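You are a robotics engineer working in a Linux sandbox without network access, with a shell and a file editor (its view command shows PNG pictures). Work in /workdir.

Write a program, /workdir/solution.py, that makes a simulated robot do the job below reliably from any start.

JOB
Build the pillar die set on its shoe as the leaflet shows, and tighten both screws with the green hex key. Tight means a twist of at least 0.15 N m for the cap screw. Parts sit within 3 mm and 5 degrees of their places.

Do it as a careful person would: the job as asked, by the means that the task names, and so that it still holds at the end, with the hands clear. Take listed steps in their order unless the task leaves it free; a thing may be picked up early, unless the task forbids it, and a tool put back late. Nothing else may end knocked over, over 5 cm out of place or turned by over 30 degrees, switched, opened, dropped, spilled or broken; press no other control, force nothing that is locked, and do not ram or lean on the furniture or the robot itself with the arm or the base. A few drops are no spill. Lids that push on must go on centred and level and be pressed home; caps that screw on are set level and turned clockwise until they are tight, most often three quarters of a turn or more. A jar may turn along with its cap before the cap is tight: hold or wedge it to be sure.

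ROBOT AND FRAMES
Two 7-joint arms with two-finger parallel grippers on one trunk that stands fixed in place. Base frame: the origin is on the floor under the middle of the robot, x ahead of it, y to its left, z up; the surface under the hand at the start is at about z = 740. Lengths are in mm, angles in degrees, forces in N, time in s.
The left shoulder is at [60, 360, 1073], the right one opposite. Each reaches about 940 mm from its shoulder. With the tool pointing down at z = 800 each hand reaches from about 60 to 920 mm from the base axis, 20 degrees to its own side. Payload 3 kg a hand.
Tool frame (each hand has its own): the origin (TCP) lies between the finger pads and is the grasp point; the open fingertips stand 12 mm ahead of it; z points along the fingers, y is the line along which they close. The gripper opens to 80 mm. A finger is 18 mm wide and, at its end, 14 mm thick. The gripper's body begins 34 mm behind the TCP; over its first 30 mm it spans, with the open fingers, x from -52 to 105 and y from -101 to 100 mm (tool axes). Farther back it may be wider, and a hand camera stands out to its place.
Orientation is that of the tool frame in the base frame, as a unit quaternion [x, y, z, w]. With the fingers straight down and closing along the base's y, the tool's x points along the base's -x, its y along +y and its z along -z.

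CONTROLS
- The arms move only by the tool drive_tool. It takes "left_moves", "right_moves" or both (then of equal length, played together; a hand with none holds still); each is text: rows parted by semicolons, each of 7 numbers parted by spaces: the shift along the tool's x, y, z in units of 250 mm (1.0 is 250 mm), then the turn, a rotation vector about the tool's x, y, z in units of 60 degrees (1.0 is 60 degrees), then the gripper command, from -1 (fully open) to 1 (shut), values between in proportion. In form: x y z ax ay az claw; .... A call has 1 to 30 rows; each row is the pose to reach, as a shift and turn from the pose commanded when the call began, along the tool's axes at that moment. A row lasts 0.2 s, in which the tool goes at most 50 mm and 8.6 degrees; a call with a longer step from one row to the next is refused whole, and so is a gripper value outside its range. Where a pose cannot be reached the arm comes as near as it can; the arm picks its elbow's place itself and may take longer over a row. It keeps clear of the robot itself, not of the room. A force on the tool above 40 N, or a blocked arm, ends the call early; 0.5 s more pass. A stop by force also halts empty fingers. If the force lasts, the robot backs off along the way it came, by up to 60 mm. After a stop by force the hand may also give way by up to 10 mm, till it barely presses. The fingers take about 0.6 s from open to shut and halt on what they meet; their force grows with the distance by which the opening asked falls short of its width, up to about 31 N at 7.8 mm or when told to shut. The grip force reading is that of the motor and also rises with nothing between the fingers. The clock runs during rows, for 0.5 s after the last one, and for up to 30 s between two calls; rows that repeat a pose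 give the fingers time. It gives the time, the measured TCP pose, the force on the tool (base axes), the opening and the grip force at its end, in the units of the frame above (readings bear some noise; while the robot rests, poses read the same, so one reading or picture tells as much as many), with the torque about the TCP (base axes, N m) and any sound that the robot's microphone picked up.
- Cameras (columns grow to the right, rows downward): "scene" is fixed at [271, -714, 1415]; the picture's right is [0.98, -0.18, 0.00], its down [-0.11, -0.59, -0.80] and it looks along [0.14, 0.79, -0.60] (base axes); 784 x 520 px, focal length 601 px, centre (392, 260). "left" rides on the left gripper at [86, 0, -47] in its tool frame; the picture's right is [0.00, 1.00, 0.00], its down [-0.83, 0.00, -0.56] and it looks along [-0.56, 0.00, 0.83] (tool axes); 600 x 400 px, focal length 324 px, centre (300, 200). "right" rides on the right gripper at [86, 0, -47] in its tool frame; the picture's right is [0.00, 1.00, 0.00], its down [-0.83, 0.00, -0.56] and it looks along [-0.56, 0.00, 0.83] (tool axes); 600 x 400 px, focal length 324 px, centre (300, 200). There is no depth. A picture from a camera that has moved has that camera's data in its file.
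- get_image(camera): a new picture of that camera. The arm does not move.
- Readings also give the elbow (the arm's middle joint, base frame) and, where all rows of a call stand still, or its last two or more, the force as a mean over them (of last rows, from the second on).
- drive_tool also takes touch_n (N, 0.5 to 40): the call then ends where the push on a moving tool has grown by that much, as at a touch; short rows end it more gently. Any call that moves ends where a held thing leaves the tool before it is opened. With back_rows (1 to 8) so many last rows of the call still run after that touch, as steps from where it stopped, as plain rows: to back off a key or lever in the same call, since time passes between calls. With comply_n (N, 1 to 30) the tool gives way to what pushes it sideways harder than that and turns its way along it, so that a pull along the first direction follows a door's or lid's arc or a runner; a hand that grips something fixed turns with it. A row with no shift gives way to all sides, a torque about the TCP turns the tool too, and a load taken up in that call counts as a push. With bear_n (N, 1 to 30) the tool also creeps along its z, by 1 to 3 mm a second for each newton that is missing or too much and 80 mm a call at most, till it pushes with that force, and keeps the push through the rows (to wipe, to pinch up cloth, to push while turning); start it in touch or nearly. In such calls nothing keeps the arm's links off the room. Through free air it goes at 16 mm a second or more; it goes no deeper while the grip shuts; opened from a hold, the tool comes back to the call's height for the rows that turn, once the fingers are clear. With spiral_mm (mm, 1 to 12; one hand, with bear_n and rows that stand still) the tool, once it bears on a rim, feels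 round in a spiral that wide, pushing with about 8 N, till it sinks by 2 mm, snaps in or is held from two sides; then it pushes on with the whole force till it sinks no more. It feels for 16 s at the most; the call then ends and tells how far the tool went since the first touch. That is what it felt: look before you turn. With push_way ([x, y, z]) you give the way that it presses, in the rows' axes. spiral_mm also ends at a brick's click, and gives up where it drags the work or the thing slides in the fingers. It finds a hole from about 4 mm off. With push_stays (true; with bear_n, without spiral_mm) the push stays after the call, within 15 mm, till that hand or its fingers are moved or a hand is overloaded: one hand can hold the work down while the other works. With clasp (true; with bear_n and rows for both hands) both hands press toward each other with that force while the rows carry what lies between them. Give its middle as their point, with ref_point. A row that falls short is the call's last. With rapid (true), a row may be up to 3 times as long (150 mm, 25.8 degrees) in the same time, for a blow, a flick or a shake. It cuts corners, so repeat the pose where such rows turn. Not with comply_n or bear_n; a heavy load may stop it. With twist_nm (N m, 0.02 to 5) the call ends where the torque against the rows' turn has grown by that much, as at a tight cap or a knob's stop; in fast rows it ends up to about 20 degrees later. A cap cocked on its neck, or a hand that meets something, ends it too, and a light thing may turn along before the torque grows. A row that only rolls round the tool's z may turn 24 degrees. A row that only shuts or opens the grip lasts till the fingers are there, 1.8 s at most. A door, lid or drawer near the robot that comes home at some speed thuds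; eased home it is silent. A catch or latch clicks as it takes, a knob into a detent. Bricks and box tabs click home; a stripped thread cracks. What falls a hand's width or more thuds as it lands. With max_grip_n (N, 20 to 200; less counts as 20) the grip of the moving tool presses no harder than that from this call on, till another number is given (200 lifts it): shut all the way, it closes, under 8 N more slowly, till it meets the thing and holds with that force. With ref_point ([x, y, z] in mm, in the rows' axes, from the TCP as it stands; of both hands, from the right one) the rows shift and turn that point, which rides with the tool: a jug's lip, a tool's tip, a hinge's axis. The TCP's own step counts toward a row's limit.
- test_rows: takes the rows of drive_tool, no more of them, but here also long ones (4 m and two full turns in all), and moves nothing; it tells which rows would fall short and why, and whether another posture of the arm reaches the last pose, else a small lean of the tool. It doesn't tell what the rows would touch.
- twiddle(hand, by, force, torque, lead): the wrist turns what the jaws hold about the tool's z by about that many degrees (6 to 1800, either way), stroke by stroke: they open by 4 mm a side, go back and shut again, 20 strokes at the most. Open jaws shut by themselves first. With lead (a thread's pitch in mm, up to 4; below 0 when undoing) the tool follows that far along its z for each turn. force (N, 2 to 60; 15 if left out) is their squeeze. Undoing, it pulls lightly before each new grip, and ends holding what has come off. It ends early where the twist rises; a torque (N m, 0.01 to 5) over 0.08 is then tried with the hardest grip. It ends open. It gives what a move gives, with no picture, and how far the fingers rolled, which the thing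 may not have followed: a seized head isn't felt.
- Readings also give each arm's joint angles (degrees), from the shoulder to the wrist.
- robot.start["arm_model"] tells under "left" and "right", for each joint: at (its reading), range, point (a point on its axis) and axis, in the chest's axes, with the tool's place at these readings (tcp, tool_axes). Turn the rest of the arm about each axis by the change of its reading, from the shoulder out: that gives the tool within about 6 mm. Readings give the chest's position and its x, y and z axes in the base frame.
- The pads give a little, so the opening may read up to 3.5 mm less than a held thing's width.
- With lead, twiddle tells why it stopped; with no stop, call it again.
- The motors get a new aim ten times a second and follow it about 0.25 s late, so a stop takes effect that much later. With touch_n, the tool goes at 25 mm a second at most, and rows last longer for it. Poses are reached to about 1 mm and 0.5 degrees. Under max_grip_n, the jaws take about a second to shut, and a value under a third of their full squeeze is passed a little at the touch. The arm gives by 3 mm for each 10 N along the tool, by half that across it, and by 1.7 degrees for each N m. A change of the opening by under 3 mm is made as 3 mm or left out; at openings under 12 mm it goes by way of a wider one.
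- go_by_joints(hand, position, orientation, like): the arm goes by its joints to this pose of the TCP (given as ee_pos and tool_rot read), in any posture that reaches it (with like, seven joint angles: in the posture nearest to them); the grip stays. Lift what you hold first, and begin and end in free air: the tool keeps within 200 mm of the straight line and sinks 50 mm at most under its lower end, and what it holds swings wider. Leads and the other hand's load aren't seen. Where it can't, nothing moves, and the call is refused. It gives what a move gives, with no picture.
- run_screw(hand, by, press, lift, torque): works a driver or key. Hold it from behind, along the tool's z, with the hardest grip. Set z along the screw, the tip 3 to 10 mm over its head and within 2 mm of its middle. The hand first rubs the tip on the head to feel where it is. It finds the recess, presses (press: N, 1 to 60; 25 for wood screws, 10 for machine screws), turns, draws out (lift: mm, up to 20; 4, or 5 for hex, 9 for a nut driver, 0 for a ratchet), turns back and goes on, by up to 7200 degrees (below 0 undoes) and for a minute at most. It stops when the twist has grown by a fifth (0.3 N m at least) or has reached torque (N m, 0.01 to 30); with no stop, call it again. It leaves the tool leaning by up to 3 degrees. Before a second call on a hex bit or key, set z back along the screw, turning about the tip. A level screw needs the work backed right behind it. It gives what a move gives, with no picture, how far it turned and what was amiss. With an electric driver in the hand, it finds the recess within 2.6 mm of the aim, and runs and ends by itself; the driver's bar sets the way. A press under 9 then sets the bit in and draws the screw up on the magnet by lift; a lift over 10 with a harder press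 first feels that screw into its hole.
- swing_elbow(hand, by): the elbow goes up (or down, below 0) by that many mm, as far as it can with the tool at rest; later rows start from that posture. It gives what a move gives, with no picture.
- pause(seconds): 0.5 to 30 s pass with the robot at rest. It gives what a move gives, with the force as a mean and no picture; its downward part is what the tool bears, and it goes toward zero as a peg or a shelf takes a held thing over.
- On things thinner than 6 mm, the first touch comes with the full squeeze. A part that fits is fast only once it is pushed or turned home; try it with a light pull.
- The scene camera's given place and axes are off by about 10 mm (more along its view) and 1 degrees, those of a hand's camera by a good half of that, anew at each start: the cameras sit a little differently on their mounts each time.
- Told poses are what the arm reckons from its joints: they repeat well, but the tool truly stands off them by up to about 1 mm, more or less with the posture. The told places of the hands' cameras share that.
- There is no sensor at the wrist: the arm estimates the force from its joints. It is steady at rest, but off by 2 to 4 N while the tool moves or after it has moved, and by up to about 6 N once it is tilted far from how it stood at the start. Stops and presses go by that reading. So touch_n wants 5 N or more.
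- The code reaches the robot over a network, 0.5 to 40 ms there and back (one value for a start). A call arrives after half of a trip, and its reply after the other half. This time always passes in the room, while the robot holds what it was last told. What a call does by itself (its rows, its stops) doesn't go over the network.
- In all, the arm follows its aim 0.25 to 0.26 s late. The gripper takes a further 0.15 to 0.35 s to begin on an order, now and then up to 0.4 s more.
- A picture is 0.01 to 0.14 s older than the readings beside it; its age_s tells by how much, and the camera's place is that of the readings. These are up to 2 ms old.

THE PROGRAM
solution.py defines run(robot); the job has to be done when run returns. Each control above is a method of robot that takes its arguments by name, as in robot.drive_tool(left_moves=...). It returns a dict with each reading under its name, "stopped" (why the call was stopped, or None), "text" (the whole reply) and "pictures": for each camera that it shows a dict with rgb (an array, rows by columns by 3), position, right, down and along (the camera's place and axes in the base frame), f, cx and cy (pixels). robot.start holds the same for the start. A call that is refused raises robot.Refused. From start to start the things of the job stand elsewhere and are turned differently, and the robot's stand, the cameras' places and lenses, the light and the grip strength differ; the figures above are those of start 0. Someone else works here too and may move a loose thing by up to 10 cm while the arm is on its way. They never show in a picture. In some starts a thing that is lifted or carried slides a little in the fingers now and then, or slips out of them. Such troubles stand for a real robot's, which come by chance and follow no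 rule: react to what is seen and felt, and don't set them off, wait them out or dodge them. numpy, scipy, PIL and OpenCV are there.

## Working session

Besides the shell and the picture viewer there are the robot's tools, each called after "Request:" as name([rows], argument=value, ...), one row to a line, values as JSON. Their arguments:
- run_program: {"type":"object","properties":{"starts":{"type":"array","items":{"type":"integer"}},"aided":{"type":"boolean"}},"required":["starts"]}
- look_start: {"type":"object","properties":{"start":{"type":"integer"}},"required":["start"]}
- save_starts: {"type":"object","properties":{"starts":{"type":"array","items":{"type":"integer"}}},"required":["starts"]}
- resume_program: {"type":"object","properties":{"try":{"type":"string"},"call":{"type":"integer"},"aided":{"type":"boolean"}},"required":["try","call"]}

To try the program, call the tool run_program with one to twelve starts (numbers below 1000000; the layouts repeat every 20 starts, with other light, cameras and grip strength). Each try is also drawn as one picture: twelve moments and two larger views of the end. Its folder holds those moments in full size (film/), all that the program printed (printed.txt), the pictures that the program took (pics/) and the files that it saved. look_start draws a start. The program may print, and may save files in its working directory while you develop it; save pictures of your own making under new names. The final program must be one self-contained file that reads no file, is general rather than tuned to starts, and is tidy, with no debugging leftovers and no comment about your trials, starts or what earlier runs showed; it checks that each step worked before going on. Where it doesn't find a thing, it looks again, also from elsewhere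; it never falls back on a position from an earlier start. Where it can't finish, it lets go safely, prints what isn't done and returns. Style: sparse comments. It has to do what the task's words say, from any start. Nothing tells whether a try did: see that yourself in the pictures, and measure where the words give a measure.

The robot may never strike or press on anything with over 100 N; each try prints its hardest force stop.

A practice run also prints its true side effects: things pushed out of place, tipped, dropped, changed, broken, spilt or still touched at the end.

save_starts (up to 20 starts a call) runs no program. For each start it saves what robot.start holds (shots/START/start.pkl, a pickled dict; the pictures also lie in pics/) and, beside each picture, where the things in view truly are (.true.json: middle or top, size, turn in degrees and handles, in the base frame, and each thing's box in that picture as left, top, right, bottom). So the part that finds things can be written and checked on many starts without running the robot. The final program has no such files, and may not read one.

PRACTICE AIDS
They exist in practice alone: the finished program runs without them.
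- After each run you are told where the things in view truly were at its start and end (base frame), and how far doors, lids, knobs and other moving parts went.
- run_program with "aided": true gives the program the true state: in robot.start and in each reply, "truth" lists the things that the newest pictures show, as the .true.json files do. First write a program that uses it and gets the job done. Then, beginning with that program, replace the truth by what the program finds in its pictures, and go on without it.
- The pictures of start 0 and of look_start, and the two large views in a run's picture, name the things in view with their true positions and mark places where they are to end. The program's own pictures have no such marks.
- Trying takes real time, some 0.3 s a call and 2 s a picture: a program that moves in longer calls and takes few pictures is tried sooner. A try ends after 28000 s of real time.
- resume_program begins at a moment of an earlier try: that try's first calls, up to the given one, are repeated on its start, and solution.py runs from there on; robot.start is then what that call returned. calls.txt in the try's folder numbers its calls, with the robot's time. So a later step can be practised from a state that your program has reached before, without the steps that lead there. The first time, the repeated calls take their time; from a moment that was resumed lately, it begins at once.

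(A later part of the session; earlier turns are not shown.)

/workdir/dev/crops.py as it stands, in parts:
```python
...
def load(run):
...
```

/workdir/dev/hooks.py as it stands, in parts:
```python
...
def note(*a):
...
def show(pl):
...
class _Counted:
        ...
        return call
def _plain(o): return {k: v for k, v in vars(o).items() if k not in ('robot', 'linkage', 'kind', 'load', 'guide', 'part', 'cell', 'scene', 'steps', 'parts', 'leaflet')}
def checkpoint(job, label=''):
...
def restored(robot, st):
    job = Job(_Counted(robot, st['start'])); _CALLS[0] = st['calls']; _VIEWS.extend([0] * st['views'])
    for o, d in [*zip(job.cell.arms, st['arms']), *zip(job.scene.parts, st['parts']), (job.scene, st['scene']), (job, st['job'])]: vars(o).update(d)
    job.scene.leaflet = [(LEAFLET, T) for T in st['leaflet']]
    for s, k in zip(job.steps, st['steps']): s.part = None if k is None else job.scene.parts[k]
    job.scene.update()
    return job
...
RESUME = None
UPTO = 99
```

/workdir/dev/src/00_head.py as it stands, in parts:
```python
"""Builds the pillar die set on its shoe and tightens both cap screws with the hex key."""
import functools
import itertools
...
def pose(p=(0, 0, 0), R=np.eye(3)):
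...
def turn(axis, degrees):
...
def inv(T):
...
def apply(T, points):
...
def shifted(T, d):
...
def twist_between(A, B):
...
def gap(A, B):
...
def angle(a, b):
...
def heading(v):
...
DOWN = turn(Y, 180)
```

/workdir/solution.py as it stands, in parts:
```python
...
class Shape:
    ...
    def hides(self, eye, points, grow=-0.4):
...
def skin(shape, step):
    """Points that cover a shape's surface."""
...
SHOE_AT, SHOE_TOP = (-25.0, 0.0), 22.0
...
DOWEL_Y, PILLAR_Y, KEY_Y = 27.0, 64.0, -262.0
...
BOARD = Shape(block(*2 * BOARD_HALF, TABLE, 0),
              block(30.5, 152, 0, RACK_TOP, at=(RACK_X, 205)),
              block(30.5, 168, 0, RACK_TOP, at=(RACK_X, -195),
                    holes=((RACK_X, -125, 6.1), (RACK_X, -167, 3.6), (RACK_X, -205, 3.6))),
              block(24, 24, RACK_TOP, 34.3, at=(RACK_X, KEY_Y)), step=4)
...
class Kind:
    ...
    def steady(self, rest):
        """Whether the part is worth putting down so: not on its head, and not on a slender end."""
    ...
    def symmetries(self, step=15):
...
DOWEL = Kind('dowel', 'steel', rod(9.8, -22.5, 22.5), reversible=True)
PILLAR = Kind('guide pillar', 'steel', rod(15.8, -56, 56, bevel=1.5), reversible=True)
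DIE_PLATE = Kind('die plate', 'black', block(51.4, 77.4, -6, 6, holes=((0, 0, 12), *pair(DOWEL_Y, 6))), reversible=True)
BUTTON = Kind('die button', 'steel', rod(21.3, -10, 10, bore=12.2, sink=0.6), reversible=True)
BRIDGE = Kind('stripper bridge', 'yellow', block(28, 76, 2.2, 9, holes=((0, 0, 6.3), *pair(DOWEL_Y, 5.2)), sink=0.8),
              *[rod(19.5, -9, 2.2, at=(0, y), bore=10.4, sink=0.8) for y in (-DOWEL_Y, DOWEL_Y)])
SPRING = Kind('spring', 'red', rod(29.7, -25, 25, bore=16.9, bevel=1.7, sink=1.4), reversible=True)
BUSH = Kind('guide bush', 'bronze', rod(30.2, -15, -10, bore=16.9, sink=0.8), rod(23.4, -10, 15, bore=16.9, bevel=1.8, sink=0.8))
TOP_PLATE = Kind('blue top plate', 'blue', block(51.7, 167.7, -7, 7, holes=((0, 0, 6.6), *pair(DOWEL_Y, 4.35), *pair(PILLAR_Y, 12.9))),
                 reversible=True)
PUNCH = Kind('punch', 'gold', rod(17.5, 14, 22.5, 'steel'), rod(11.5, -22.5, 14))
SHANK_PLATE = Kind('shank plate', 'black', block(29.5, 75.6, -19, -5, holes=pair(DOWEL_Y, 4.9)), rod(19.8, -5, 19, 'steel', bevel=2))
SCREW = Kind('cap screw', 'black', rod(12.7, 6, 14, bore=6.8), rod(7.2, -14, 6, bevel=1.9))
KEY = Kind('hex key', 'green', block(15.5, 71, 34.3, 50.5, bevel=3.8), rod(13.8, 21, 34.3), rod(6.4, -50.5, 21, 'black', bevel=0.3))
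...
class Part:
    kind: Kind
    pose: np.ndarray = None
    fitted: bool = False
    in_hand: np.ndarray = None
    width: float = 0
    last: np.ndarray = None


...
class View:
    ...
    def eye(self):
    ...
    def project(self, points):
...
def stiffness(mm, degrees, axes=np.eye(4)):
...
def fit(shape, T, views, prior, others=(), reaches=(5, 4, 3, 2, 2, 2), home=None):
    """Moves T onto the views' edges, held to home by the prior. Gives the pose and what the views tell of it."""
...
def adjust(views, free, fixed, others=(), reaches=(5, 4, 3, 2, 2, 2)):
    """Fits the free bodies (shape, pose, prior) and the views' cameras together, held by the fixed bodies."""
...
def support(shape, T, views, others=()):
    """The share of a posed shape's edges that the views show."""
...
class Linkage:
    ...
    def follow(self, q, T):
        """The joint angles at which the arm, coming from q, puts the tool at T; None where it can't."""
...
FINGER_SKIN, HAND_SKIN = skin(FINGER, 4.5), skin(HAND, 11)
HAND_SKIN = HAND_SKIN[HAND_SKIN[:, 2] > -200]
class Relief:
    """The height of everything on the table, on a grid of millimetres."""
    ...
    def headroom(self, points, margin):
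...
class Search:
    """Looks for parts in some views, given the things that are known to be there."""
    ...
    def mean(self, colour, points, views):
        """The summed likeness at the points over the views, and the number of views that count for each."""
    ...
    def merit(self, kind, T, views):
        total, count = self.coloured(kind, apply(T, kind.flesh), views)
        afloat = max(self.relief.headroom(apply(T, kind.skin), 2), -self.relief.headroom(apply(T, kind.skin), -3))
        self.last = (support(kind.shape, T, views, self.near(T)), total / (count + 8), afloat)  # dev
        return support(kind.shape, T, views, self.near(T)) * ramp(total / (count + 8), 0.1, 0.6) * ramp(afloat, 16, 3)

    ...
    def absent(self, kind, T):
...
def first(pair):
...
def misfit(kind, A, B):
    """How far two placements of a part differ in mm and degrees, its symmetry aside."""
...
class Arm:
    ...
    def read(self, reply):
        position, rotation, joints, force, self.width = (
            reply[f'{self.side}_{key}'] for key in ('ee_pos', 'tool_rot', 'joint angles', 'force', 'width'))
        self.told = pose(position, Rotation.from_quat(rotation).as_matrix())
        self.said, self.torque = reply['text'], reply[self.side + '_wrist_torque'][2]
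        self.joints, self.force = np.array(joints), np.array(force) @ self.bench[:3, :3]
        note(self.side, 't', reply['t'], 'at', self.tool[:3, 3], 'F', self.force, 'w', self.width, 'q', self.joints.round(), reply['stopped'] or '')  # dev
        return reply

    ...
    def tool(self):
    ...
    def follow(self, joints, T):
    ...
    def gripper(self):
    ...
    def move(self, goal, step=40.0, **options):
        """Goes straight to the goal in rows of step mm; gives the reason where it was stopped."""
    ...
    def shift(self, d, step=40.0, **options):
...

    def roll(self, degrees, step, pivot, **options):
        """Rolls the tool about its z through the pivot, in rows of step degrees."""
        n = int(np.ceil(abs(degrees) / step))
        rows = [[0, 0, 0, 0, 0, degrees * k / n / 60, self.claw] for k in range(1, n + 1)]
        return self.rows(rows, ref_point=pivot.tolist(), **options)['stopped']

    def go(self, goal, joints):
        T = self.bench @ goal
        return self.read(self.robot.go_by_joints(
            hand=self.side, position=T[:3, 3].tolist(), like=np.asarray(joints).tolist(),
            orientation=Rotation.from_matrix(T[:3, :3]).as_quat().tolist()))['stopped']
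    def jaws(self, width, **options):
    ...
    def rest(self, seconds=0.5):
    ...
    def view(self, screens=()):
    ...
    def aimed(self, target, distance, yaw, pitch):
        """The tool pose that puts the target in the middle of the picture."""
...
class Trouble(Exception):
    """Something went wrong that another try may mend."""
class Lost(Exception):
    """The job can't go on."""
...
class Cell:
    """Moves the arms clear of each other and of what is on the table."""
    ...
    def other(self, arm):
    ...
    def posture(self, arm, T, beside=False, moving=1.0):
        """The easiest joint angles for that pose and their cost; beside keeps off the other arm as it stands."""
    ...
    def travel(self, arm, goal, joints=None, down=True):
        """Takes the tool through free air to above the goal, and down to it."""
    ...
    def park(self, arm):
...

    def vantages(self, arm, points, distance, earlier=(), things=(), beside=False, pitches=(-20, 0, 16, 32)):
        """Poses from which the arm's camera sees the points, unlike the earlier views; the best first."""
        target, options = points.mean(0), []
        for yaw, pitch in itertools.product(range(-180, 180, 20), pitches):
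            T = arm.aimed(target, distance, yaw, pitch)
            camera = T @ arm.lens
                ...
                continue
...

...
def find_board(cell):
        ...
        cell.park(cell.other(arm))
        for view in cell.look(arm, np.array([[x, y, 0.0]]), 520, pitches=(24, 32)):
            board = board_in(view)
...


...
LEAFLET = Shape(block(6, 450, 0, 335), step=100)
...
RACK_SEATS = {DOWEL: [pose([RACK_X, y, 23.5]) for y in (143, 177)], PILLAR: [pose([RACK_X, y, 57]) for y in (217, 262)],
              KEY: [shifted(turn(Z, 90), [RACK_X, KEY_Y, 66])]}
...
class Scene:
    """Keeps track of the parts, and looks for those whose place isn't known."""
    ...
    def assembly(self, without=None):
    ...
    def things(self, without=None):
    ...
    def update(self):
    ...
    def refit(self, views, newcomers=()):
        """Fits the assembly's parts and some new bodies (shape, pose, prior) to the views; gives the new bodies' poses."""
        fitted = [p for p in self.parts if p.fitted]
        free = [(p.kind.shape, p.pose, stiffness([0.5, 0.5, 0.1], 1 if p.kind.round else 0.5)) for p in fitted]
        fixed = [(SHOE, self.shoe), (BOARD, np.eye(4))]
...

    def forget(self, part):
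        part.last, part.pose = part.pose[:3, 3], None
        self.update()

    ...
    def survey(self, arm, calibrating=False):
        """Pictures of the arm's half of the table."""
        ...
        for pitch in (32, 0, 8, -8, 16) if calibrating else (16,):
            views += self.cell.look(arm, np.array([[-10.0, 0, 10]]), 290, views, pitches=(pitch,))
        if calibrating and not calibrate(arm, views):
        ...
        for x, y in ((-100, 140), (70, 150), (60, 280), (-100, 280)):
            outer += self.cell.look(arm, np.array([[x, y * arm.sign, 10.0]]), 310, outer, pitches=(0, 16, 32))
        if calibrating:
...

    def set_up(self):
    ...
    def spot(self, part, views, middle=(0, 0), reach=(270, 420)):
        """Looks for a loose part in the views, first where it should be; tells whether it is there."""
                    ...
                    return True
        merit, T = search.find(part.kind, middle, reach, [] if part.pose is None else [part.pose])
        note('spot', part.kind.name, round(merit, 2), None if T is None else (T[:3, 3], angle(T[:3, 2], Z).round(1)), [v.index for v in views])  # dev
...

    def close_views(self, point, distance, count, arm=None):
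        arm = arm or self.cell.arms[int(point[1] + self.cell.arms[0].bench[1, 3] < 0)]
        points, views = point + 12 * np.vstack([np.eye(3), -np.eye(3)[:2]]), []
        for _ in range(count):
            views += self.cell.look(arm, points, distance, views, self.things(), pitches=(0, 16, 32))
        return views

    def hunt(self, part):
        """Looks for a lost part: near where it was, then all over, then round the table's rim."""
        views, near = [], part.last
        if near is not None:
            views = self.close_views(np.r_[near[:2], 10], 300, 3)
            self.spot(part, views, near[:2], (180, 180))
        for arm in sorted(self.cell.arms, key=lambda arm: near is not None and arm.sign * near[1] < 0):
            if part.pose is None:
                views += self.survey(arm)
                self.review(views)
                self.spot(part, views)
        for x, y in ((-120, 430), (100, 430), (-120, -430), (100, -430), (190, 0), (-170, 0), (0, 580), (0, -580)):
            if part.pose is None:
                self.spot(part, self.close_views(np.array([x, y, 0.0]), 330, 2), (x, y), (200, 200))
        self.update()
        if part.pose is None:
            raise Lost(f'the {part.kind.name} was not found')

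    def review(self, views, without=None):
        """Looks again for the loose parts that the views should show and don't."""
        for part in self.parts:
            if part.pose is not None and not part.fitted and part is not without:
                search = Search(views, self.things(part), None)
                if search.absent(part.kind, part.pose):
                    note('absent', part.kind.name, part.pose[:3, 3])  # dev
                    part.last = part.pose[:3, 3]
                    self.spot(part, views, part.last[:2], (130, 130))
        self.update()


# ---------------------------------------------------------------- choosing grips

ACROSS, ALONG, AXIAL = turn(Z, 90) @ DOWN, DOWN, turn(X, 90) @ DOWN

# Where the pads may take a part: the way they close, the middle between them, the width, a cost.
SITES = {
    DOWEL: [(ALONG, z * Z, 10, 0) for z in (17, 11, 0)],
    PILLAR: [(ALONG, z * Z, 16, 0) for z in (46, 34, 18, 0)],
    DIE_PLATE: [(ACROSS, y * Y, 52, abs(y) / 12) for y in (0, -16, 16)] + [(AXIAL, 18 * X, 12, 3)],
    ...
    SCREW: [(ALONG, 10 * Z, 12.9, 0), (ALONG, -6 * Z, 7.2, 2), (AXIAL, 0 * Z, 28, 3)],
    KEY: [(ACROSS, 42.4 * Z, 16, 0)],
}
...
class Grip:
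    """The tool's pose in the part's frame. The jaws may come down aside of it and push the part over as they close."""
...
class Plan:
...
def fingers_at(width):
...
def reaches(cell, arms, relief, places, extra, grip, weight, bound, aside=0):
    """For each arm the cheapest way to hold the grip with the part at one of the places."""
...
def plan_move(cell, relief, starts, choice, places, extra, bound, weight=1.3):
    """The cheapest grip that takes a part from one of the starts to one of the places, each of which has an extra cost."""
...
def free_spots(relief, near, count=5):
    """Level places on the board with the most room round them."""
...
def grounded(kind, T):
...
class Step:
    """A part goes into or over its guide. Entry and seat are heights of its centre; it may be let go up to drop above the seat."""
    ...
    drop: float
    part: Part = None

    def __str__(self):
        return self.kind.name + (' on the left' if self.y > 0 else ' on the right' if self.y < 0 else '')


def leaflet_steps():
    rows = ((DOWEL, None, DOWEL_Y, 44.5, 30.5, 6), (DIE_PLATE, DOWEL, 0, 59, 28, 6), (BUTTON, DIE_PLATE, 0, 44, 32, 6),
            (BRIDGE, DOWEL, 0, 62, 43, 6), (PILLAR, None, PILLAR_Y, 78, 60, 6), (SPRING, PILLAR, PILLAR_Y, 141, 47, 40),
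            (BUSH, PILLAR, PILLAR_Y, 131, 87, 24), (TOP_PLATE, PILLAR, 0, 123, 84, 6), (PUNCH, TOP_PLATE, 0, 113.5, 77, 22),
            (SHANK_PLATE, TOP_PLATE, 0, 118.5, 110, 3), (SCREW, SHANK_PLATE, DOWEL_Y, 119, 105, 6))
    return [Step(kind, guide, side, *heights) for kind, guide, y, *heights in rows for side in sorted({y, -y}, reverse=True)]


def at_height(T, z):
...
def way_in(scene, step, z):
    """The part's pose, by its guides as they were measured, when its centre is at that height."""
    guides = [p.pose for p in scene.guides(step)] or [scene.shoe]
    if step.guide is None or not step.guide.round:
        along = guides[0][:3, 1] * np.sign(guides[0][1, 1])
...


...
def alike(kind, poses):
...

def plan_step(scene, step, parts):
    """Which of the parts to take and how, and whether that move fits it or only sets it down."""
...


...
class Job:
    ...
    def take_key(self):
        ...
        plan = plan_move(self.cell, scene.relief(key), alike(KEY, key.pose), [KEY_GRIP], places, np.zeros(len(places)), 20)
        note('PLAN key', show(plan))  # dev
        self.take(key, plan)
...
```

View /tmp/m.png

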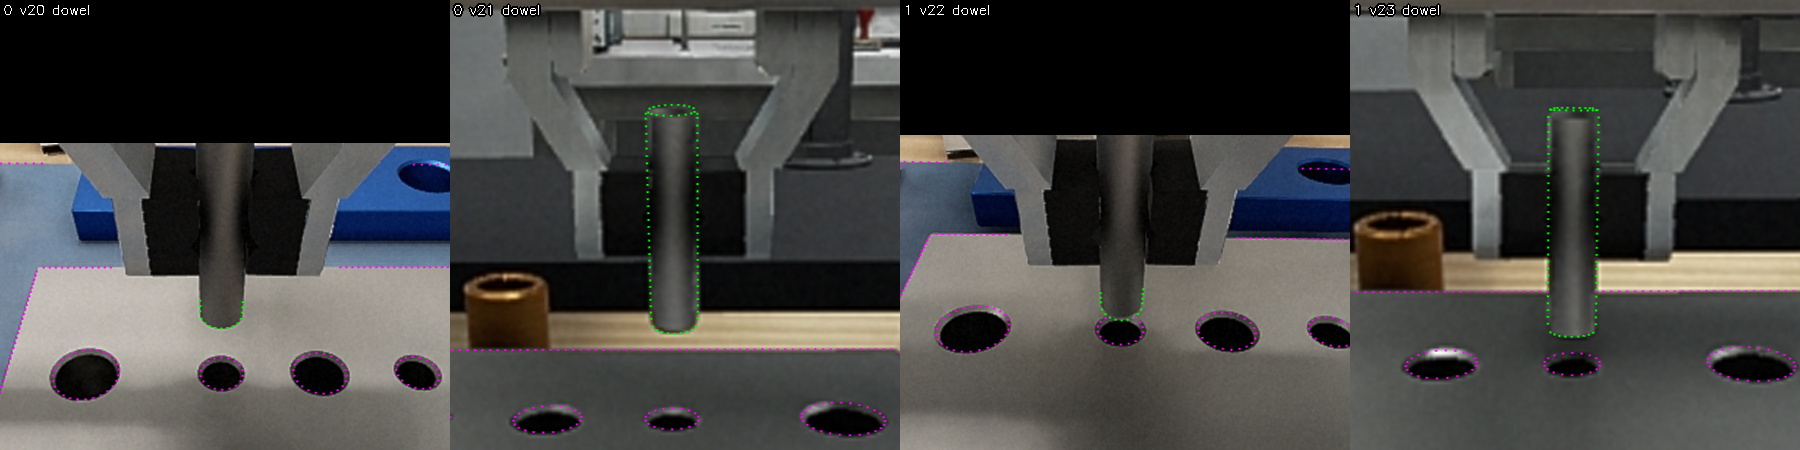

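```bash
cd /workdir/dev && cat > ed.py <<'E'
def sub(f,a,b):
    import glob
    f=glob.glob('/workdir/dev/src/'+f+'*')[0];s=open(f).read(); assert s.count(a)==1,(f,s.count(a),a); open(f,'w').write(s.replace(a,b))
def cut(f,a,b,new):
    """replace from the start of a up to (not including) b"""
    import glob
    f=glob.glob('/workdir/dev/src/'+f+'*')[0];s=open(f).read(); assert s.count(a)==1,(f,s.count(a),a)
    i=s.index(a);j=len(s) if b is None else s.index(b,i+1);open(f,'w').write(s[:i]+new+s[j:])
E
python3 - <<'E'
from ed import *
sub('14_',"    last: np.ndarray = None","    last: np.ndarray = None\n    sought: bool = False")
sub('34_',"        self.last = (support(kind.shape, T, views, self.near(T)), total / (count + 8), afloat)  # dev\n","")
cut('35_','    def roll(','    def go(','''    def roll(self, degrees, step, pivot, **options):
        """Rolls the tool about its z through the pivot, in rows of step degrees if 30 of them suffice."""
        n = int(np.clip(np.ceil(abs(degrees) / step), 1, 30))
        rows = [[0, 0, 0, 0, 0, degrees * k / n / 60, self.claw] for k in range(1, n + 1)]
        return self.rows(rows, ref_point=pivot.tolist(), **options)['stopped']

    def feel_for_hole(self, force, radius):
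        self.rows([[0] * 6 + [self.claw]] * 2, bear_n=force, spiral_mm=radius, push_way=(-self.tool[2, :3]).tolist())

''')
sub('35_',"        self.said, self.torque = reply['text'], reply[self.side + '_wrist_torque'][2]\n","        self.said, self.torque = reply['text'], reply[self.side + '_wrist_torque'][2]  # dev\n")
cut('40_','    def vantages(',None,'''    def vantages(self, arm, points, distances, earlier, things, pitches, partner):
        """Poses from which the arm's camera sees the points, unlike the earlier views; the best first."""
        target, options = points.mean(0), []
        for distance, yaw, pitch in itertools.product(distances, range(-180, 180, 20), pitches):
            T = arm.aimed(target, distance, yaw, pitch)
            camera = T @ arm.lens
            if self.relief.headroom(apply(T, np.vstack([HAND_SKIN[::5], [[0, -54, 12], [0, 54, 12]]])), 20) < 20:
                continue
            joints, cost = self.posture(arm, T, beside=bool(partner))
            if joints is not None:
                hidden = np.zeros(len(points), bool)
                for shape, place in things:
                    hidden |= shape.hides(apply(inv(place), camera[:3, 3]), apply(inv(place), points))
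                cost += 12 * hidden.mean() + 0.3 * (pitch < 0) + (distance - distances[0]) / 30
                cost += sum(4 * np.exp(-(angle(v.eye - target, camera[:3, 3] - target) / 28) ** 2)
                            + 2 * np.exp(-(gap(v.camera, camera)[1] / 55) ** 2) for v in earlier)
                if partner:
                    cost += 7 * np.exp(-(camera[:3, 2] @ partner.tool[:3, 1] / 0.55) ** 2)
                options.append((cost, T, joints))
        return sorted(options, key=first)

    def look(self, arm, points, distances, earlier=(), things=(), pitches=(0, 16, 32), partner=None):
        """A list of one view of the points, or of none. A partner stays where it is, and is seen across its jaws."""
        for _, T, joints in self.vantages(arm, points, distances, earlier, things, pitches, partner)[:10]:
            route = self.route(arm, T, joints)
            if route is None or partner and route[3] < 10:
                continue
            try:
                self.travel(arm, T, joints)
            except Trouble:
                continue
            return [arm.view(self.other(arm).gripper())]
        return []
''')
sub('42_',"520, pitches","[520], pitches")
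sub('44_',"290, views, pitches","[290], views, pitches")
sub('44_',"310, outer, pitches=(0, 16, 32))","[310], outer)")
sub('44_',"self.cell.look(arm, points, distance, views, self.things(), pitches=(0, 16, 32))","self.cell.look(arm, points, [distance], views, self.things())")
sub('44_',"def close_views(self, point, distance, count, arm=None):\n        arm = arm or self","def close_views(self, point, distance, count):\n        arm = self")
sub('44_',"stiffness([0.5, 0.5, 0.1], 1 if p.kind.round else 0.5)) for p in fitted]","stiffness([0.5, 0.5, 0.6 if p.kind is SCREW else 0.1], 1 if p.kind.round else 0.5))\n                for p in fitted]")
sub('44_',"part.last, part.pose = part.pose[:3, 3], None","part.last, part.pose, part.fitted, part.sought = part.pose, None, False, False")
sub('44_',"[] if part.pose is None else [part.pose])","[] if part.last is None else [part.last])")
cut('44_','    def hunt(',None,'''    def hunt(self, part):
        """Looks for a lost part: near where it was, then all over, then round the table's rim."""
        views, near = [], np.zeros(2) if part.last is None else part.last[:2, 3]
        part.sought = True
        if part.last is not None:
            views = self.close_views(np.r_[near, 10], 300, 3)
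            self.review(views)
            self.spot(part, views, near, (180, 180))
        for arm in sorted(self.cell.arms, key=lambda arm: -arm.sign * near[1]):
            if part.pose is None:
                views += self.survey(arm)
                self.review(views)
                self.spot(part, views)
        for x, y in ((-120, 430), (100, 430), (-120, -430), (100, -430), (190, 0), (-170, 0), (0, 580), (0, -580)):
            if part.pose is None:
                self.spot(part, self.close_views(np.array([x, y, 0.0]), 330, 2), (x, y), (200, 200))
        self.update()

    def review(self, views, without=None):
        """Forgets the loose parts that the views should show and don't; tells whether there were any."""
        gone = [p for p in self.parts if p.pose is not None and not p.fitted and p is not without
                and Search(views, self.things(p), None).absent(p.kind, p.pose)]
        for part in gone:
            note('absent', part.kind.name, part.pose[:3, 3], [v.index for v in views])  # dev
            self.forget(part)
        return bool(gone)

    def loose_ones(self, kind):
        """The unfitted parts of a kind, after a look for all parts whose places aren't known."""
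        while lost := [p for p in self.parts if p.pose is None and not p.sought]:
            self.hunt(lost[0])
        spare = [p for p in self.parts if p.kind is kind and not p.fitted]
        if all(p.pose is None for p in spare):
            self.hunt(spare[0])
        if all(p.pose is None for p in spare):
            raise Lost(f'the {kind.name} was not found')
        return [p for p in spare if p.pose is not None]
''')
sub('46_',"    KEY: [(ACROSS, 42.4 * Z, 16, 0)],","    KEY: [(ACROSS, 42.4 * Z, 16, 0), (ALONG, 42.4 * Z, 71, 1), (ALONG, 8 * Z, 6.4, 2)],")
cut('48_','    part: Part = None','    def __str__','    part: Part = None\n    tight: bool = False\n\n')
cut('48_','    rows = (','    return [Step','''    rows = ((DOWEL, None, DOWEL_Y, 44.5, 30.5, 6), (DIE_PLATE, DOWEL, 0, 59, 28, 6), (BUTTON, DIE_PLATE, 0, 44, 32, 6),
            (BRIDGE, DOWEL, 0, 62, 43, 6), (PILLAR, None, PILLAR_Y, 78, 59, 6), (SPRING, PILLAR, PILLAR_Y, 140, 47, 40),
            (BUSH, PILLAR, PILLAR_Y, 130, 87, 24), (TOP_PLATE, PILLAR, 0, 122, 85, 6), (PUNCH, TOP_PLATE, 0, 114.5, 78.5, 22),
            (SHANK_PLATE, TOP_PLATE, 0, 119.5, 111, 3), (SCREW, SHANK_PLATE, DOWEL_Y, 120, 105, 6))
''')
sub('48_','''    guides = [p.pose for p in scene.guides(step)] or [scene.shoe]
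''','''    if step.kind is KEY:
        return at_height(RACK_SEATS[KEY][0], z)
    guides = [p.pose for p in scene.guides(step)] or [scene.shoe]
''')
sub('48_','''def plan_step(''','''def plan_getting_rid(scene, arm):
    """Where the arm can put down what it holds: at rest if the grip allows, else as it is held."""
    part, relief = arm.load, scene.cell.relief
    frames = np.array([shifted(turn(Z, yaw), spot) for spot in free_spots(relief, arm.tool[:3, 3]) for yaw in range(0, 360, 30)])
    turns = [(rest @ S, 0) for rest in part.kind.rests if part.kind.steady(rest) for S in part.kind.symmetries(30)]
    turns.append((arm.tool @ part.in_hand, 8))
    places = np.concatenate([frames @ shifted(grounded(part.kind, T), 2 * Z) for T, _ in turns]) if len(frames) else np.zeros((0, 4, 4))
    grip, extra = Grip(inv(part.in_hand), arm.width, 0), np.repeat([cost for _, cost in turns], len(frames))
    place = reaches(scene.cell, [arm], relief, places, extra, grip, 1, 30)[arm]
    return None if place.tool is None else Plan(place.cost, arm, grip, None, place)


def plan_step(''')
E
cat > src/50_job.py <<'E'
# ---------------------------------------------------------------- taking, fitting and putting down

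class Fitter:
    def __init__(self, cell, scene):
        self.cell, self.scene = cell, scene

    def hover(self, arm, T, reach):
        self.cell.travel(arm, T, arm.follow(reach.joints, T))

    def take(self, part, plan, wary=True):
        arm, scene, shape = plan.arm, self.scene, part.kind.shape
        arm.jaws(plan.pick.opening)
        self.hover(arm, shifted(plan.pick.tool, 50 * Z), plan.pick)
        views = [arm.view(self.cell.other(arm).gripper())]
        others = [(BOARD, np.eye(4))] + scene.things(part)
        T = fit(shape, plan.pick.part, views, stiffness([2, 2, 0.5], [1.5, 1.5, 4]), others, (7, 5, 4, 3, 2, 2))[0]
        note('sighted', part.kind.name, round(support(shape, T, views, others), 2), twist_between(plan.pick.part, T) * [1, 1, 1, 57.3, 57.3, 57.3], views[0].index)  # dev
        if wary and support(shape, T, views, others) < 0.3 or misfit(part.kind, T, plan.pick.part)[0] > 5:
            scene.forget(part)
            raise Trouble(f'the {part.kind.name} is not where it was')
        if wary and scene.review(views, part):
            raise Trouble(f'something has moved near the {part.kind.name}')
        goal = T @ inv(plan.pick.part) @ plan.pick.tool
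        goal = shifted(goal, (plan.pick.tool[2, 3] - goal[2, 3]) / 2 * Z)
        scene.forget(part)
        stopped = arm.move(shifted(goal, 30 * Z), 15) or arm.move(shifted(goal, 5 * Z), 5, touch_n=7) or arm.move(goal, 1.5, touch_n=6)
        if stopped and arm.tool[2, 3] > goal[2, 3] + 2.5:
            raise Trouble(f'something is in the way at the {part.kind.name}')
        if stopped:
            arm.move(shifted(goal, (arm.tool[2, 3] + 0.5 - goal[2, 3]) * Z))
        arm.jaws(0)
        part.in_hand = inv(arm.tool) @ T
        part.in_hand[1, 3] = inv(plan.grip.tool)[1, 3]
        note('gripped', part.kind.name, 'want', round(plan.grip.width, 1), 'got', arm.width, 'off', twist_between(goal, arm.tool)[:3])  # dev
        arm.load, part.width = part, arm.width
        if not -4.5 < arm.width - plan.grip.width < 2.5 or arm.width < 2 or arm.shift(22 * Z, 6):
            self.let_go(arm, plan.pick.opening, 0)
            scene.forget(part)
            raise Trouble(f'the {part.kind.name} could not be lifted')
        self.check_held(arm)

    def check_held(self, arm):
        part = arm.load
        if arm.width < max(part.width - 8, 2):
            arm.load, part.last = None, arm.tool @ part.in_hand
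            raise Trouble(f'the {part.kind.name} slipped out')

    def let_go(self, arm, opening, rise):
        part, arm.load = arm.load, None
        part.pose = arm.tool @ part.in_hand
        arm.jaws(max(opening, arm.width + 5))
        arm.rest()
        arm.shift(12 * Z, 4)
        arm.shift(rise * Z, 25)

    def watch(self, arm, points, earlier):
        """A view of the points from the other hand, from the side."""
        return self.cell.look(self.cell.other(arm), points, (205, 250, 310), earlier, self.scene.assembly() + arm.gripper(),
                              (-36, -24, -12, 0), partner=arm)

    def gauge(self, arm, views):
        """Measures how the part sits in the hand, and where its guides stand; gives the change in mm and degrees."""
        self.check_held(arm)
        part, scene = arm.load, self.scene
        shape, around = part.kind.shape, scene.assembly()
        prior = stiffness([2, 0.8, 2], [1, 3, 1], arm.tool)

        def tried(x, z, roll):
            T = arm.tool @ shifted(turn(Y, roll), [x, 0, z]) @ part.in_hand
            T = fit(shape, T, views, prior, around, (8, 6, 4, 3, 2))[0]
            return support(shape, T, views, around), T

        best = tried(0, 0, 0)
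        note('   in hand', round(best[0], 2), twist_between(part.in_hand, inv(arm.tool) @ best[1]) * [1, 1, 1, 57.3, 57.3, 57.3])  # dev
        if best[0] < 0.55:
            others = [tried(*start) for start in itertools.product((-5, 0, 5), (-5, 0, 5, 10), (-24, -10, 0, 10, 24))]
            best = max([(best[0] + 0.07, best[1])] + others, key=first)
        T, = scene.refit(views, [(shape, best[1], prior)])
        note('   gauged', [round(support(shape, T, [v], around), 2) for v in views], twist_between(part.in_hand, inv(arm.tool) @ T) * [1, 1, 1, 57.3, 57.3, 57.3], [round(float(v.camera[:3, 2] @ arm.tool[:3, 1]), 2) for v in views], [int(v.project(T[:3, 3])[1]) for v in views])  # dev
        change = misfit(part.kind, part.in_hand, inv(arm.tool) @ T)
        part.in_hand = inv(arm.tool) @ T
        return change

    def insert(self, step, part, plan):
        arm, scene, cell = plan.arm, self.scene, self.cell
        watcher, release = cell.other(arm), plan.place.part[2, 3]
        spin = inv(way_in(scene, step, release)) @ plan.place.part

        def tool_at(z):
            return way_in(scene, step, z) @ spin @ inv(part.in_hand)

        def height():
            return (arm.tool @ part.in_hand)[2, 3]

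        def both_views():
            return [arm.view()] + [watcher.view(arm.gripper()) for _ in side]

        self.hover(arm, tool_at(step.entry + 20), plan.place)
        self.check_held(arm)
        arm.bound_for = [plan.place.joints, arm.joints]
        own = [arm.view()]
        mouth = apply(way_in(scene, step, step.entry), part.kind.skin[part.kind.skin[:, 2] < part.kind.bottom + 12])
        side = self.watch(arm, np.vstack([mouth, mouth + 20 * Z])[::3], own)
        change = self.gauge(arm, own + side)
        for attempt in range(4):
            arm.move(tool_at(step.entry + 7), 10, touch_n=8)
            if attempt or max(change) > 2.5:
                self.gauge(arm, both_views())
            arm.move(tool_at(step.entry + 3), 4, touch_n=8)
            room = cell.relief.headroom(apply(tool_at(release), np.vstack([fingers_at(arm.width), HAND_SKIN])), 1)
            lowest = max(release + max(1.2 - room, 0), step.seat)
            if arm.move(tool_at(lowest), 2.5, touch_n=7) and attempt and height() > lowest + 3:
                note('   stopped at', round(height(), 1))  # dev
                arm.feel_for_hole(9, 4)
                note('   spiralled', arm.said.splitlines()[-4:])  # dev
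            note('lowered', step, 'to', round(height(), 1), 'aim', round(lowest, 1), 'F', arm.force, 'off', twist_between(tool_at(height()), arm.tool)[:2])  # dev
            self.check_held(arm)
            if height() < min(lowest + 3, step.entry - 1) or attempt and height() < step.entry - 6:
                break
        else:
            raise Trouble(f'the {step} does not go in')
        self.let_go(arm, plan.place.opening, step.entry - step.seat + 15)
        views = both_views()
        arm.bound_for = []
        if not self.confirm(step, part, views):
            raise Trouble(f'the {step} is not on its seat')

    def confirm(self, step, part, views):
        """Tells whether the part has come to its seat; takes more views where these leave a doubt."""
        scene, shape, seat = self.scene, part.kind.shape, way_in(self.scene, step, step.seat)
        around, prior = scene.assembly() + [(BOARD, np.eye(4))], stiffness([0.8, 0.8, 2], 1.5)
        part.last, part.pose = seat, None
        for enough in (0.45, 0.38):
            if enough < 0.45 or not views:
                self.cell.relief = Relief([(BOARD, np.eye(4)), (shape, way_in(scene, step, step.entry))] + scene.things())
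                views = views + scene.close_views(apply(seat, part.kind.top * Z), 190, 2)
            adjust(views, [], around, [(shape, seat)], (3, 2))
            fits = [fit(shape, way_in(scene, step, z), views, prior, around, (3, 3, 2))[0] for z in np.arange(step.seat, step.entry + 1, 3)]
            tries = [(support(shape, T, views, around), T) for T in fits]
            merit, T = max(tries, key=lambda tried: tried[0] + 0.07 * (gap(tried[1], seat)[0] < 2.5))
            note('confirm', step, round(merit, 2), T[:3, 3], 'lean', T[:2, 2] * 57.3, 'yaw', round(heading(T[:3, 0]), 1), 'profile', [(int(T[2, 3].round()), round(float(m), 2)) for m, T in tries[:5]])  # dev
            if merit > enough and gap(T, seat)[0] < 2.5:
                part.pose, = scene.refit(views, [(shape, T, prior)])
                part.fitted, step.part = True, part
                break
        if not part.fitted and merit > 0.55:
            part.pose = T
        scene.update()
        return part.fitted

    def set_down(self, part, plan):
        arm = plan.arm
        self.hover(arm, shifted(plan.place.part @ inv(part.in_hand), 30 * Z), plan.place)
        self.gauge(arm, [arm.view()])
        goal = plan.place.part @ inv(part.in_hand)
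        goal = shifted(goal, Z * max(0.6 - apply(goal, fingers_at(plan.place.opening))[:, 2].min(), 0))
        if arm.move(shifted(goal, 4 * Z), 5, touch_n=7) or arm.move(goal, 1.5, touch_n=6):
            arm.shift(0.6 * Z)
        self.let_go(arm, plan.place.opening, 40)
        self.scene.forget(part)

    def recover(self):
        """Brings both hands up into free air, empty."""
        for arm in self.cell.arms:
            arm.bound_for = []
            points = np.vstack([fingers_at(arm.width)] + ([apply(arm.load.in_hand, arm.load.kind.skin)] if arm.load else []))
            room = self.cell.relief.headroom(apply(arm.tool, points), 10)
            if room < 60:
                arm.shift(min(60 - room, 120) * Z, 10)
        for arm in self.cell.arms:
            for _ in range(3):
                with contextlib.suppress(Trouble):
                    if arm.load and (plan := plan_getting_rid(self.scene, arm)):
                        self.set_down(arm.load, plan)
            if arm.load:
                raise Lost(f'there is no place to put the {arm.load.kind.name} down')

    def build(self, step):
        for attempt in range(10):
            fits = False
            try:
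                choice = plan_step(self.scene, step, self.scene.loose_ones(step.kind))
                if choice is None:
                    raise Lost(f'there is no room to take the {step.kind.name}')
                part, plan, _ = choice
                note('PLAN', step, part.pose[:3, 3], angle(part.pose[:3, 2], Z).round(), 'fit' if choice[2] else 'SET DOWN', show(plan))  # dev
                self.take(part, plan, attempt < 3)
                fits = choice[2]
                if fits:
                    return self.insert(step, part, plan)
                self.set_down(part, plan)
            except Trouble as trouble:
                note('TROUBLE', trouble)  # dev
                dropped = fits and part.pose is None and plan.arm.load is None and plan.arm.claw > 0.9
                self.recover()
                if dropped and gap(part.last, way_in(self.scene, step, step.seat))[0] < 150 and self.confirm(step, part, []):
                    return
        raise Lost(f'the {step} would not go in')
E
cat > src/52_screws.py <<'E'
# ---------------------------------------------------------------- the screws

PITCH, WRIST_FROM, WRIST_TO = 1.25, -188, 98
KEY_GRIP = Grip(shifted(ACROSS, 42 * Z), 15.5, 0)


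class Screwdriver:
    """Works the hex key: stroke by stroke, lifting it out of the screw's head to turn the wrist back."""

    def __init__(self, fitter):
        self.fitter, self.cell, self.scene = fitter, fitter.cell, fitter.scene
        self.key, self.holder = self.scene.parts[0], Step(KEY, None, 0, 85, 66, 3)
        self.plan = self.arm = None

    @property
    def tip(self):
        return apply(self.key.in_hand, KEY.bottom * Z)

    def put_back(self):
        """Stands the key in its holder, from the hand or from wherever it has got to."""
        if self.arm and self.arm.load:
            try:
                self.fitter.insert(self.holder, self.key, self.plan)
            except Trouble as trouble:
                note('TROUBLE', trouble)  # dev
                self.fitter.recover()
        self.key.fitted = False
        self.scene.loose_ones(KEY)
        if max(misfit(KEY, self.key.pose, RACK_SEATS[KEY][0])[0], angle(self.key.pose[:3, 2], Z)) > 6:
            self.fitter.build(self.holder)
            self.key.fitted = False

    def take(self, wary):
        places = np.array([shifted(turn(Z, yaw), [*SHOE_AT, 180]) for yaw in range(0, 360, 30)])
        plan = plan_move(self.cell, self.scene.relief(self.key), alike(KEY, self.key.pose), [KEY_GRIP], places, np.zeros(len(places)), 20)
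        if plan is None:
            raise Lost('there is no room to take the hex key')
        note('PLAN key', show(plan))  # dev
        self.arm, self.plan = plan.arm, Plan(0, plan.arm, KEY_GRIP, place=plan.pick)
        self.fitter.take(self.key, plan, wary)

    def above(self, screw, height, yaw):
        T = turn(Z, yaw) @ DOWN
        return shifted(T, apply(screw.pose, SCREW.top * Z) + height * Z - apply(T, self.tip))

    def arrive(self, screw):
        """Comes over the screw with the wrist half wound, and measures the key in the hand."""
        arm, cell = self.arm, self.cell
        options = [(*cell.posture(arm, self.above(screw, 15, yaw), moving=0.2), yaw) for yaw in range(-180, 180, 15)]
        joints, _, yaw = min(options, key=lambda o: o[1] if o[0] is None else o[1] + ((o[0][6] + 45) / 25) ** 2)
        cell.travel(arm, self.above(screw, 15, yaw), joints)
        self.fitter.check_held(arm)
        if not self.gauged:
            own = [arm.view()]
            self.fitter.gauge(arm, own + self.fitter.watch(arm, apply(screw.pose, np.outer([10, 14, 25, 35, 55], Z)), own))
            cell.park(cell.other(arm))
            self.gauged = True
        if angle(self.key.in_hand[:3, 2], -Z) > 4:
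            raise Trouble('the hex key has turned in the fingers')

    def wind_back(self):
        """Turns the wrist back, with a view before and after. Gives how far the tip truly stands from where the arm puts it."""
        arm, views = self.arm, []
        for degrees in (0, min(WRIST_FROM - arm.joints[6], -1)):
            if degrees:
                arm.roll(degrees, 23, self.tip)
            views.append(arm.view([(KEY.shape, arm.tool @ self.key.in_hand)]))
        self.fitter.check_held(arm)
        held = arm.tool @ self.key.in_hand
        views[1].screens.pop()
        seen = fit(KEY.shape, held, views[1:], stiffness([0.3, 0.8, 0.3], [1, 0.3, 1], arm.tool), reaches=(4, 3, 2, 2))[0]
        note('   key', round(support(KEY.shape, seen, views[1:]), 2), apply(inv(arm.tool) @ seen, KEY.bottom * Z) - self.tip)  # dev
        if support(KEY.shape, seen, views[1:]) < 0.4:
            raise Trouble('the hex key has slid in the fingers')
        views[1].screens.append((KEY.shape, seen))
        from_camera = apply(inv(views[1].camera) @ seen, KEY.bottom * Z)
        self.scene.refit(views)
        return (apply(views[1].camera, from_camera) - apply(arm.tool, self.tip)) * [1, 1, 0]

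    def depth(self, screw):
        return apply(screw.pose, SCREW.top * Z)[2] - apply(self.arm.tool, self.tip)[2]

    def enter(self, screw, error, feel):
        """Puts the tip into the screw's head; tells whether it went in."""
        arm, yaw = self.arm, heading(-self.arm.tool[:3, 0])
        arm.move(shifted(self.above(screw, 2.5, yaw), -error), 5, touch_n=8)
        arm.move(shifted(self.above(screw, -4, yaw), -error), 1.5, touch_n=7)
        self.say('down', screw)  # dev
        if self.depth(screw) < 1.4:
            arm.roll(70, 5, self.tip, bear_n=6, twist_nm=0.35)
            self.say('rolled on', screw)  # dev
        if self.depth(screw) < 1.4 and feel:
            arm.feel_for_hole(8, 2)
            self.say('felt', screw)  # dev
        return 1.4 <= self.depth(screw) < 6

    def stroke(self, screw, proud, to_the_end):
        """Turns as far as the wrist goes, slowly where the head nears the plate; tells whether the screw came tight."""
        arm = self.arm
        room = WRIST_TO - arm.joints[6]
        free = np.clip((proud - 0.7) * 360 / PITCH, 0, room)
        before = arm.joints[6]
        stopped = free > 30 and arm.roll(free, 23, self.tip, bear_n=6, twist_nm=0.5)
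        self.say('fast', screw)  # dev
        if to_the_end and not stopped and WRIST_TO - arm.joints[6] > 30:
            stopped = arm.roll(min(WRIST_TO - arm.joints[6], 240), 8, self.tip, bear_n=15, twist_nm=0.35)
            self.say('slow', screw)  # dev
        screw.pose = shifted(screw.pose, -Z * PITCH * (arm.joints[6] - before) / 360)
        if not stopped:
            return False
        arm.roll(-6, 3, self.tip)
        self.say('eased', screw)  # dev
        stopped = arm.roll(24, 1.5, self.tip, bear_n=15, twist_nm=0.35)
        self.say('proof', screw)  # dev
        return bool(stopped) and self.depth(screw) > 1.4

    def say(self, what, screw):  # dev
        arm = self.arm  # dev
        note('   S', what, 'tip', apply(arm.tool, self.tip), 'depth', round(self.depth(screw), 2), 'F', arm.force, 'M', arm.torque, 'yaw', round(heading(arm.tool[:3, 0]), 1), 'q7', arm.joints[6], 'w', arm.width, [l for l in arm.said.splitlines() if not l.startswith(('left', 'right', 'chest', 't:'))])  # dev

    def proud(self, step):
        plate, = self.scene.guides(step)
        return step.part.pose[2, 3] - plate.pose[2, 3] + 11

    def drive(self, step, leave):
        """Runs the screw in until it stands leave mm proud; with 0, until it is tight."""
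        screw, misses, held_fast = step.part, 0, False
        if step.tight or leave and self.proud(step) < leave:
            return
        self.arrive(screw)
        for _ in range(16):
            error = self.wind_back()
            note('SCREW', step, screw.pose[:3, 3], 'proud', round(self.proud(step), 2), 'error', error, [(p.pose[:3, 3], round(heading(p.pose[:3, 0]), 1)) for p in self.scene.parts if p.kind in (TOP_PLATE, SHANK_PLATE)])  # dev
            step.tight = held_fast and self.proud(step) < 1
            if step.tight or leave and self.proud(step) < leave:
                return
            entered = self.enter(screw, error, misses)
            held_fast = entered and self.stroke(screw, self.proud(step), not leave)
            self.arm.shift(6 * Z, 3)
            self.arm.shift(12 * Z, 12)
            misses = 0 if entered else misses + 1
            if misses > 2:
                break
        raise Trouble(f'the {step} does not tighten')

    def tighten(self, one, other):
        """Starts one screw so that the plate can't swing, then tightens the other, then the first."""
        for attempt in range(5):
            try:
                self.put_back()
                self.gauged = False
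                self.take(attempt < 2)
                for step, leave in ((one, 2.5), (other, 0), (one, 0)):
                    self.drive(step, leave)
                break
            except Trouble as trouble:
                note('TROUBLE', trouble)  # dev
                self.arm.shift(30 * Z, 10)
        self.put_back()
E
cat > src/60_run.py <<'E'
# ---------------------------------------------------------------- the job

class Job:
    def __init__(self, robot):
        self.cell = Cell(robot)
        self.scene = Scene(self.cell)
        self.steps = leaflet_steps()
        self.fitter = Fitter(self.cell, self.scene)
        self.driver = Screwdriver(self.fitter)
E
sed -i 's/^import functools/import contextlib\nimport functools/' src/00_head.py
python3 - <<'E'
s=open('/workdir/dev/hooks.py').read()
s=s.replace("'parts', 'leaflet')}","'parts', 'leaflet', 'fitter', 'driver')}")
s=s.replace("    job.scene.leaflet = [(LEAFLET","    for p in job.scene.parts:\n        if p.last is not None and p.last.ndim == 1: p.last = pose(p.last)\n    job.scene.leaflet = [(LEAFLET")
open('/workdir/dev/hooks.py','w').write(s)
E
cat > t_job.py <<'E'
def run(robot):
    try:
        if RESUME:
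            job = restored(robot, _pickle.loads(_zlib.decompress(_b64.b64decode(RESUME))))
        else:
            job = Job(_Counted(robot))
            job.scene.set_up()
        for step in job.steps[:UPTO]:
            if step.part is None:
                checkpoint(job, str(step))
                job.fitter.build(step)
        checkpoint(job, 'built')
        if UPTO > 50:
            job.driver.tighten(*job.steps[-2:])
            note('TIGHT', [s.tight for s in job.steps[-2:]])
        for arm in job.cell.arms: job.cell.park(arm)
    except Exception:
        note(_tb.format_exc()); print('FAILED')
E
python3 build.py t_job.py ../runs/013_start0/state_0623.pkl; python3 -m pyflakes ../solution.py 2>&1 | head
```

```text
2051 lines
python3.13: No module named pyflakes
```

Request:
resume_program(try="013_start0", call=623)

```text
start 0: the program ran to its end; ended at 1337 s after 291 calls; force stops 0; side effects: none; picture: runs/015_start0/film.png
truly, at the start (base frame, mm): guide pillar middle [607.0, 272.0, 809.0], turned -90.0 degrees; dowel middle [607.0, 187.0, 775.0], turned -90.0 degrees; urethane spring middle [551.0, 255.0, 777.0], turned -169.0 degrees; guide bush middle [407.0, 268.0, 767.0], turned -123.0 degrees; guide pillar middle [607.0, 227.0, 809.0], turned -90.0 degrees; dowel middle [607.0, 153.0, 775.0], turned -90.0 degrees; urethane spring middle [487.0, 209.0, 777.0], turned 63.0 degrees; guide bush middle [565.0, 139.0, 767.0], turned -100.0 degrees; die plate middle [372.0, -14.0, 757.0], turned -104.0 degrees; die button middle [387.0, 90.0, 762.0], turned 75.0 degrees; stripper bridge middle [518.0, -290.0, 757.0], turned 58.0 degrees; blue top plate middle [597.0, 10.0, 759.0], turned -90.0 degrees; headed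 punch middle [387.0, -133.0, 774.0], turned -57.0 degrees; shank plate middle [432.0, -221.0, 771.0], turned -1.0 degrees; cap screw middle [616.0, 121.0, 757.0], turned -75.0 degrees; cap screw middle [627.0, -105.0, 757.0], turned -142.0 degrees
truly, at the end (base frame, mm): guide bush middle [478.0, -54.0, 839.0], turned 161.0 degrees; urethane spring middle [479.0, -54.0, 799.0], turned -2.0 degrees; blue top plate middle [479.0, 10.0, 837.0], turned -91.0 degrees; cloth middle [626.0, -670.0, 761.0], its own corners [[536.0, -755.0, 750.0], [536.0, -649.0, 747.0], [704.0, -665.0, 741.0], [638.0, -773.0, 746.0]], 23% lying open; green hex key middle [608.0, -255.0, 818.0], turned 0.0 degrees
```

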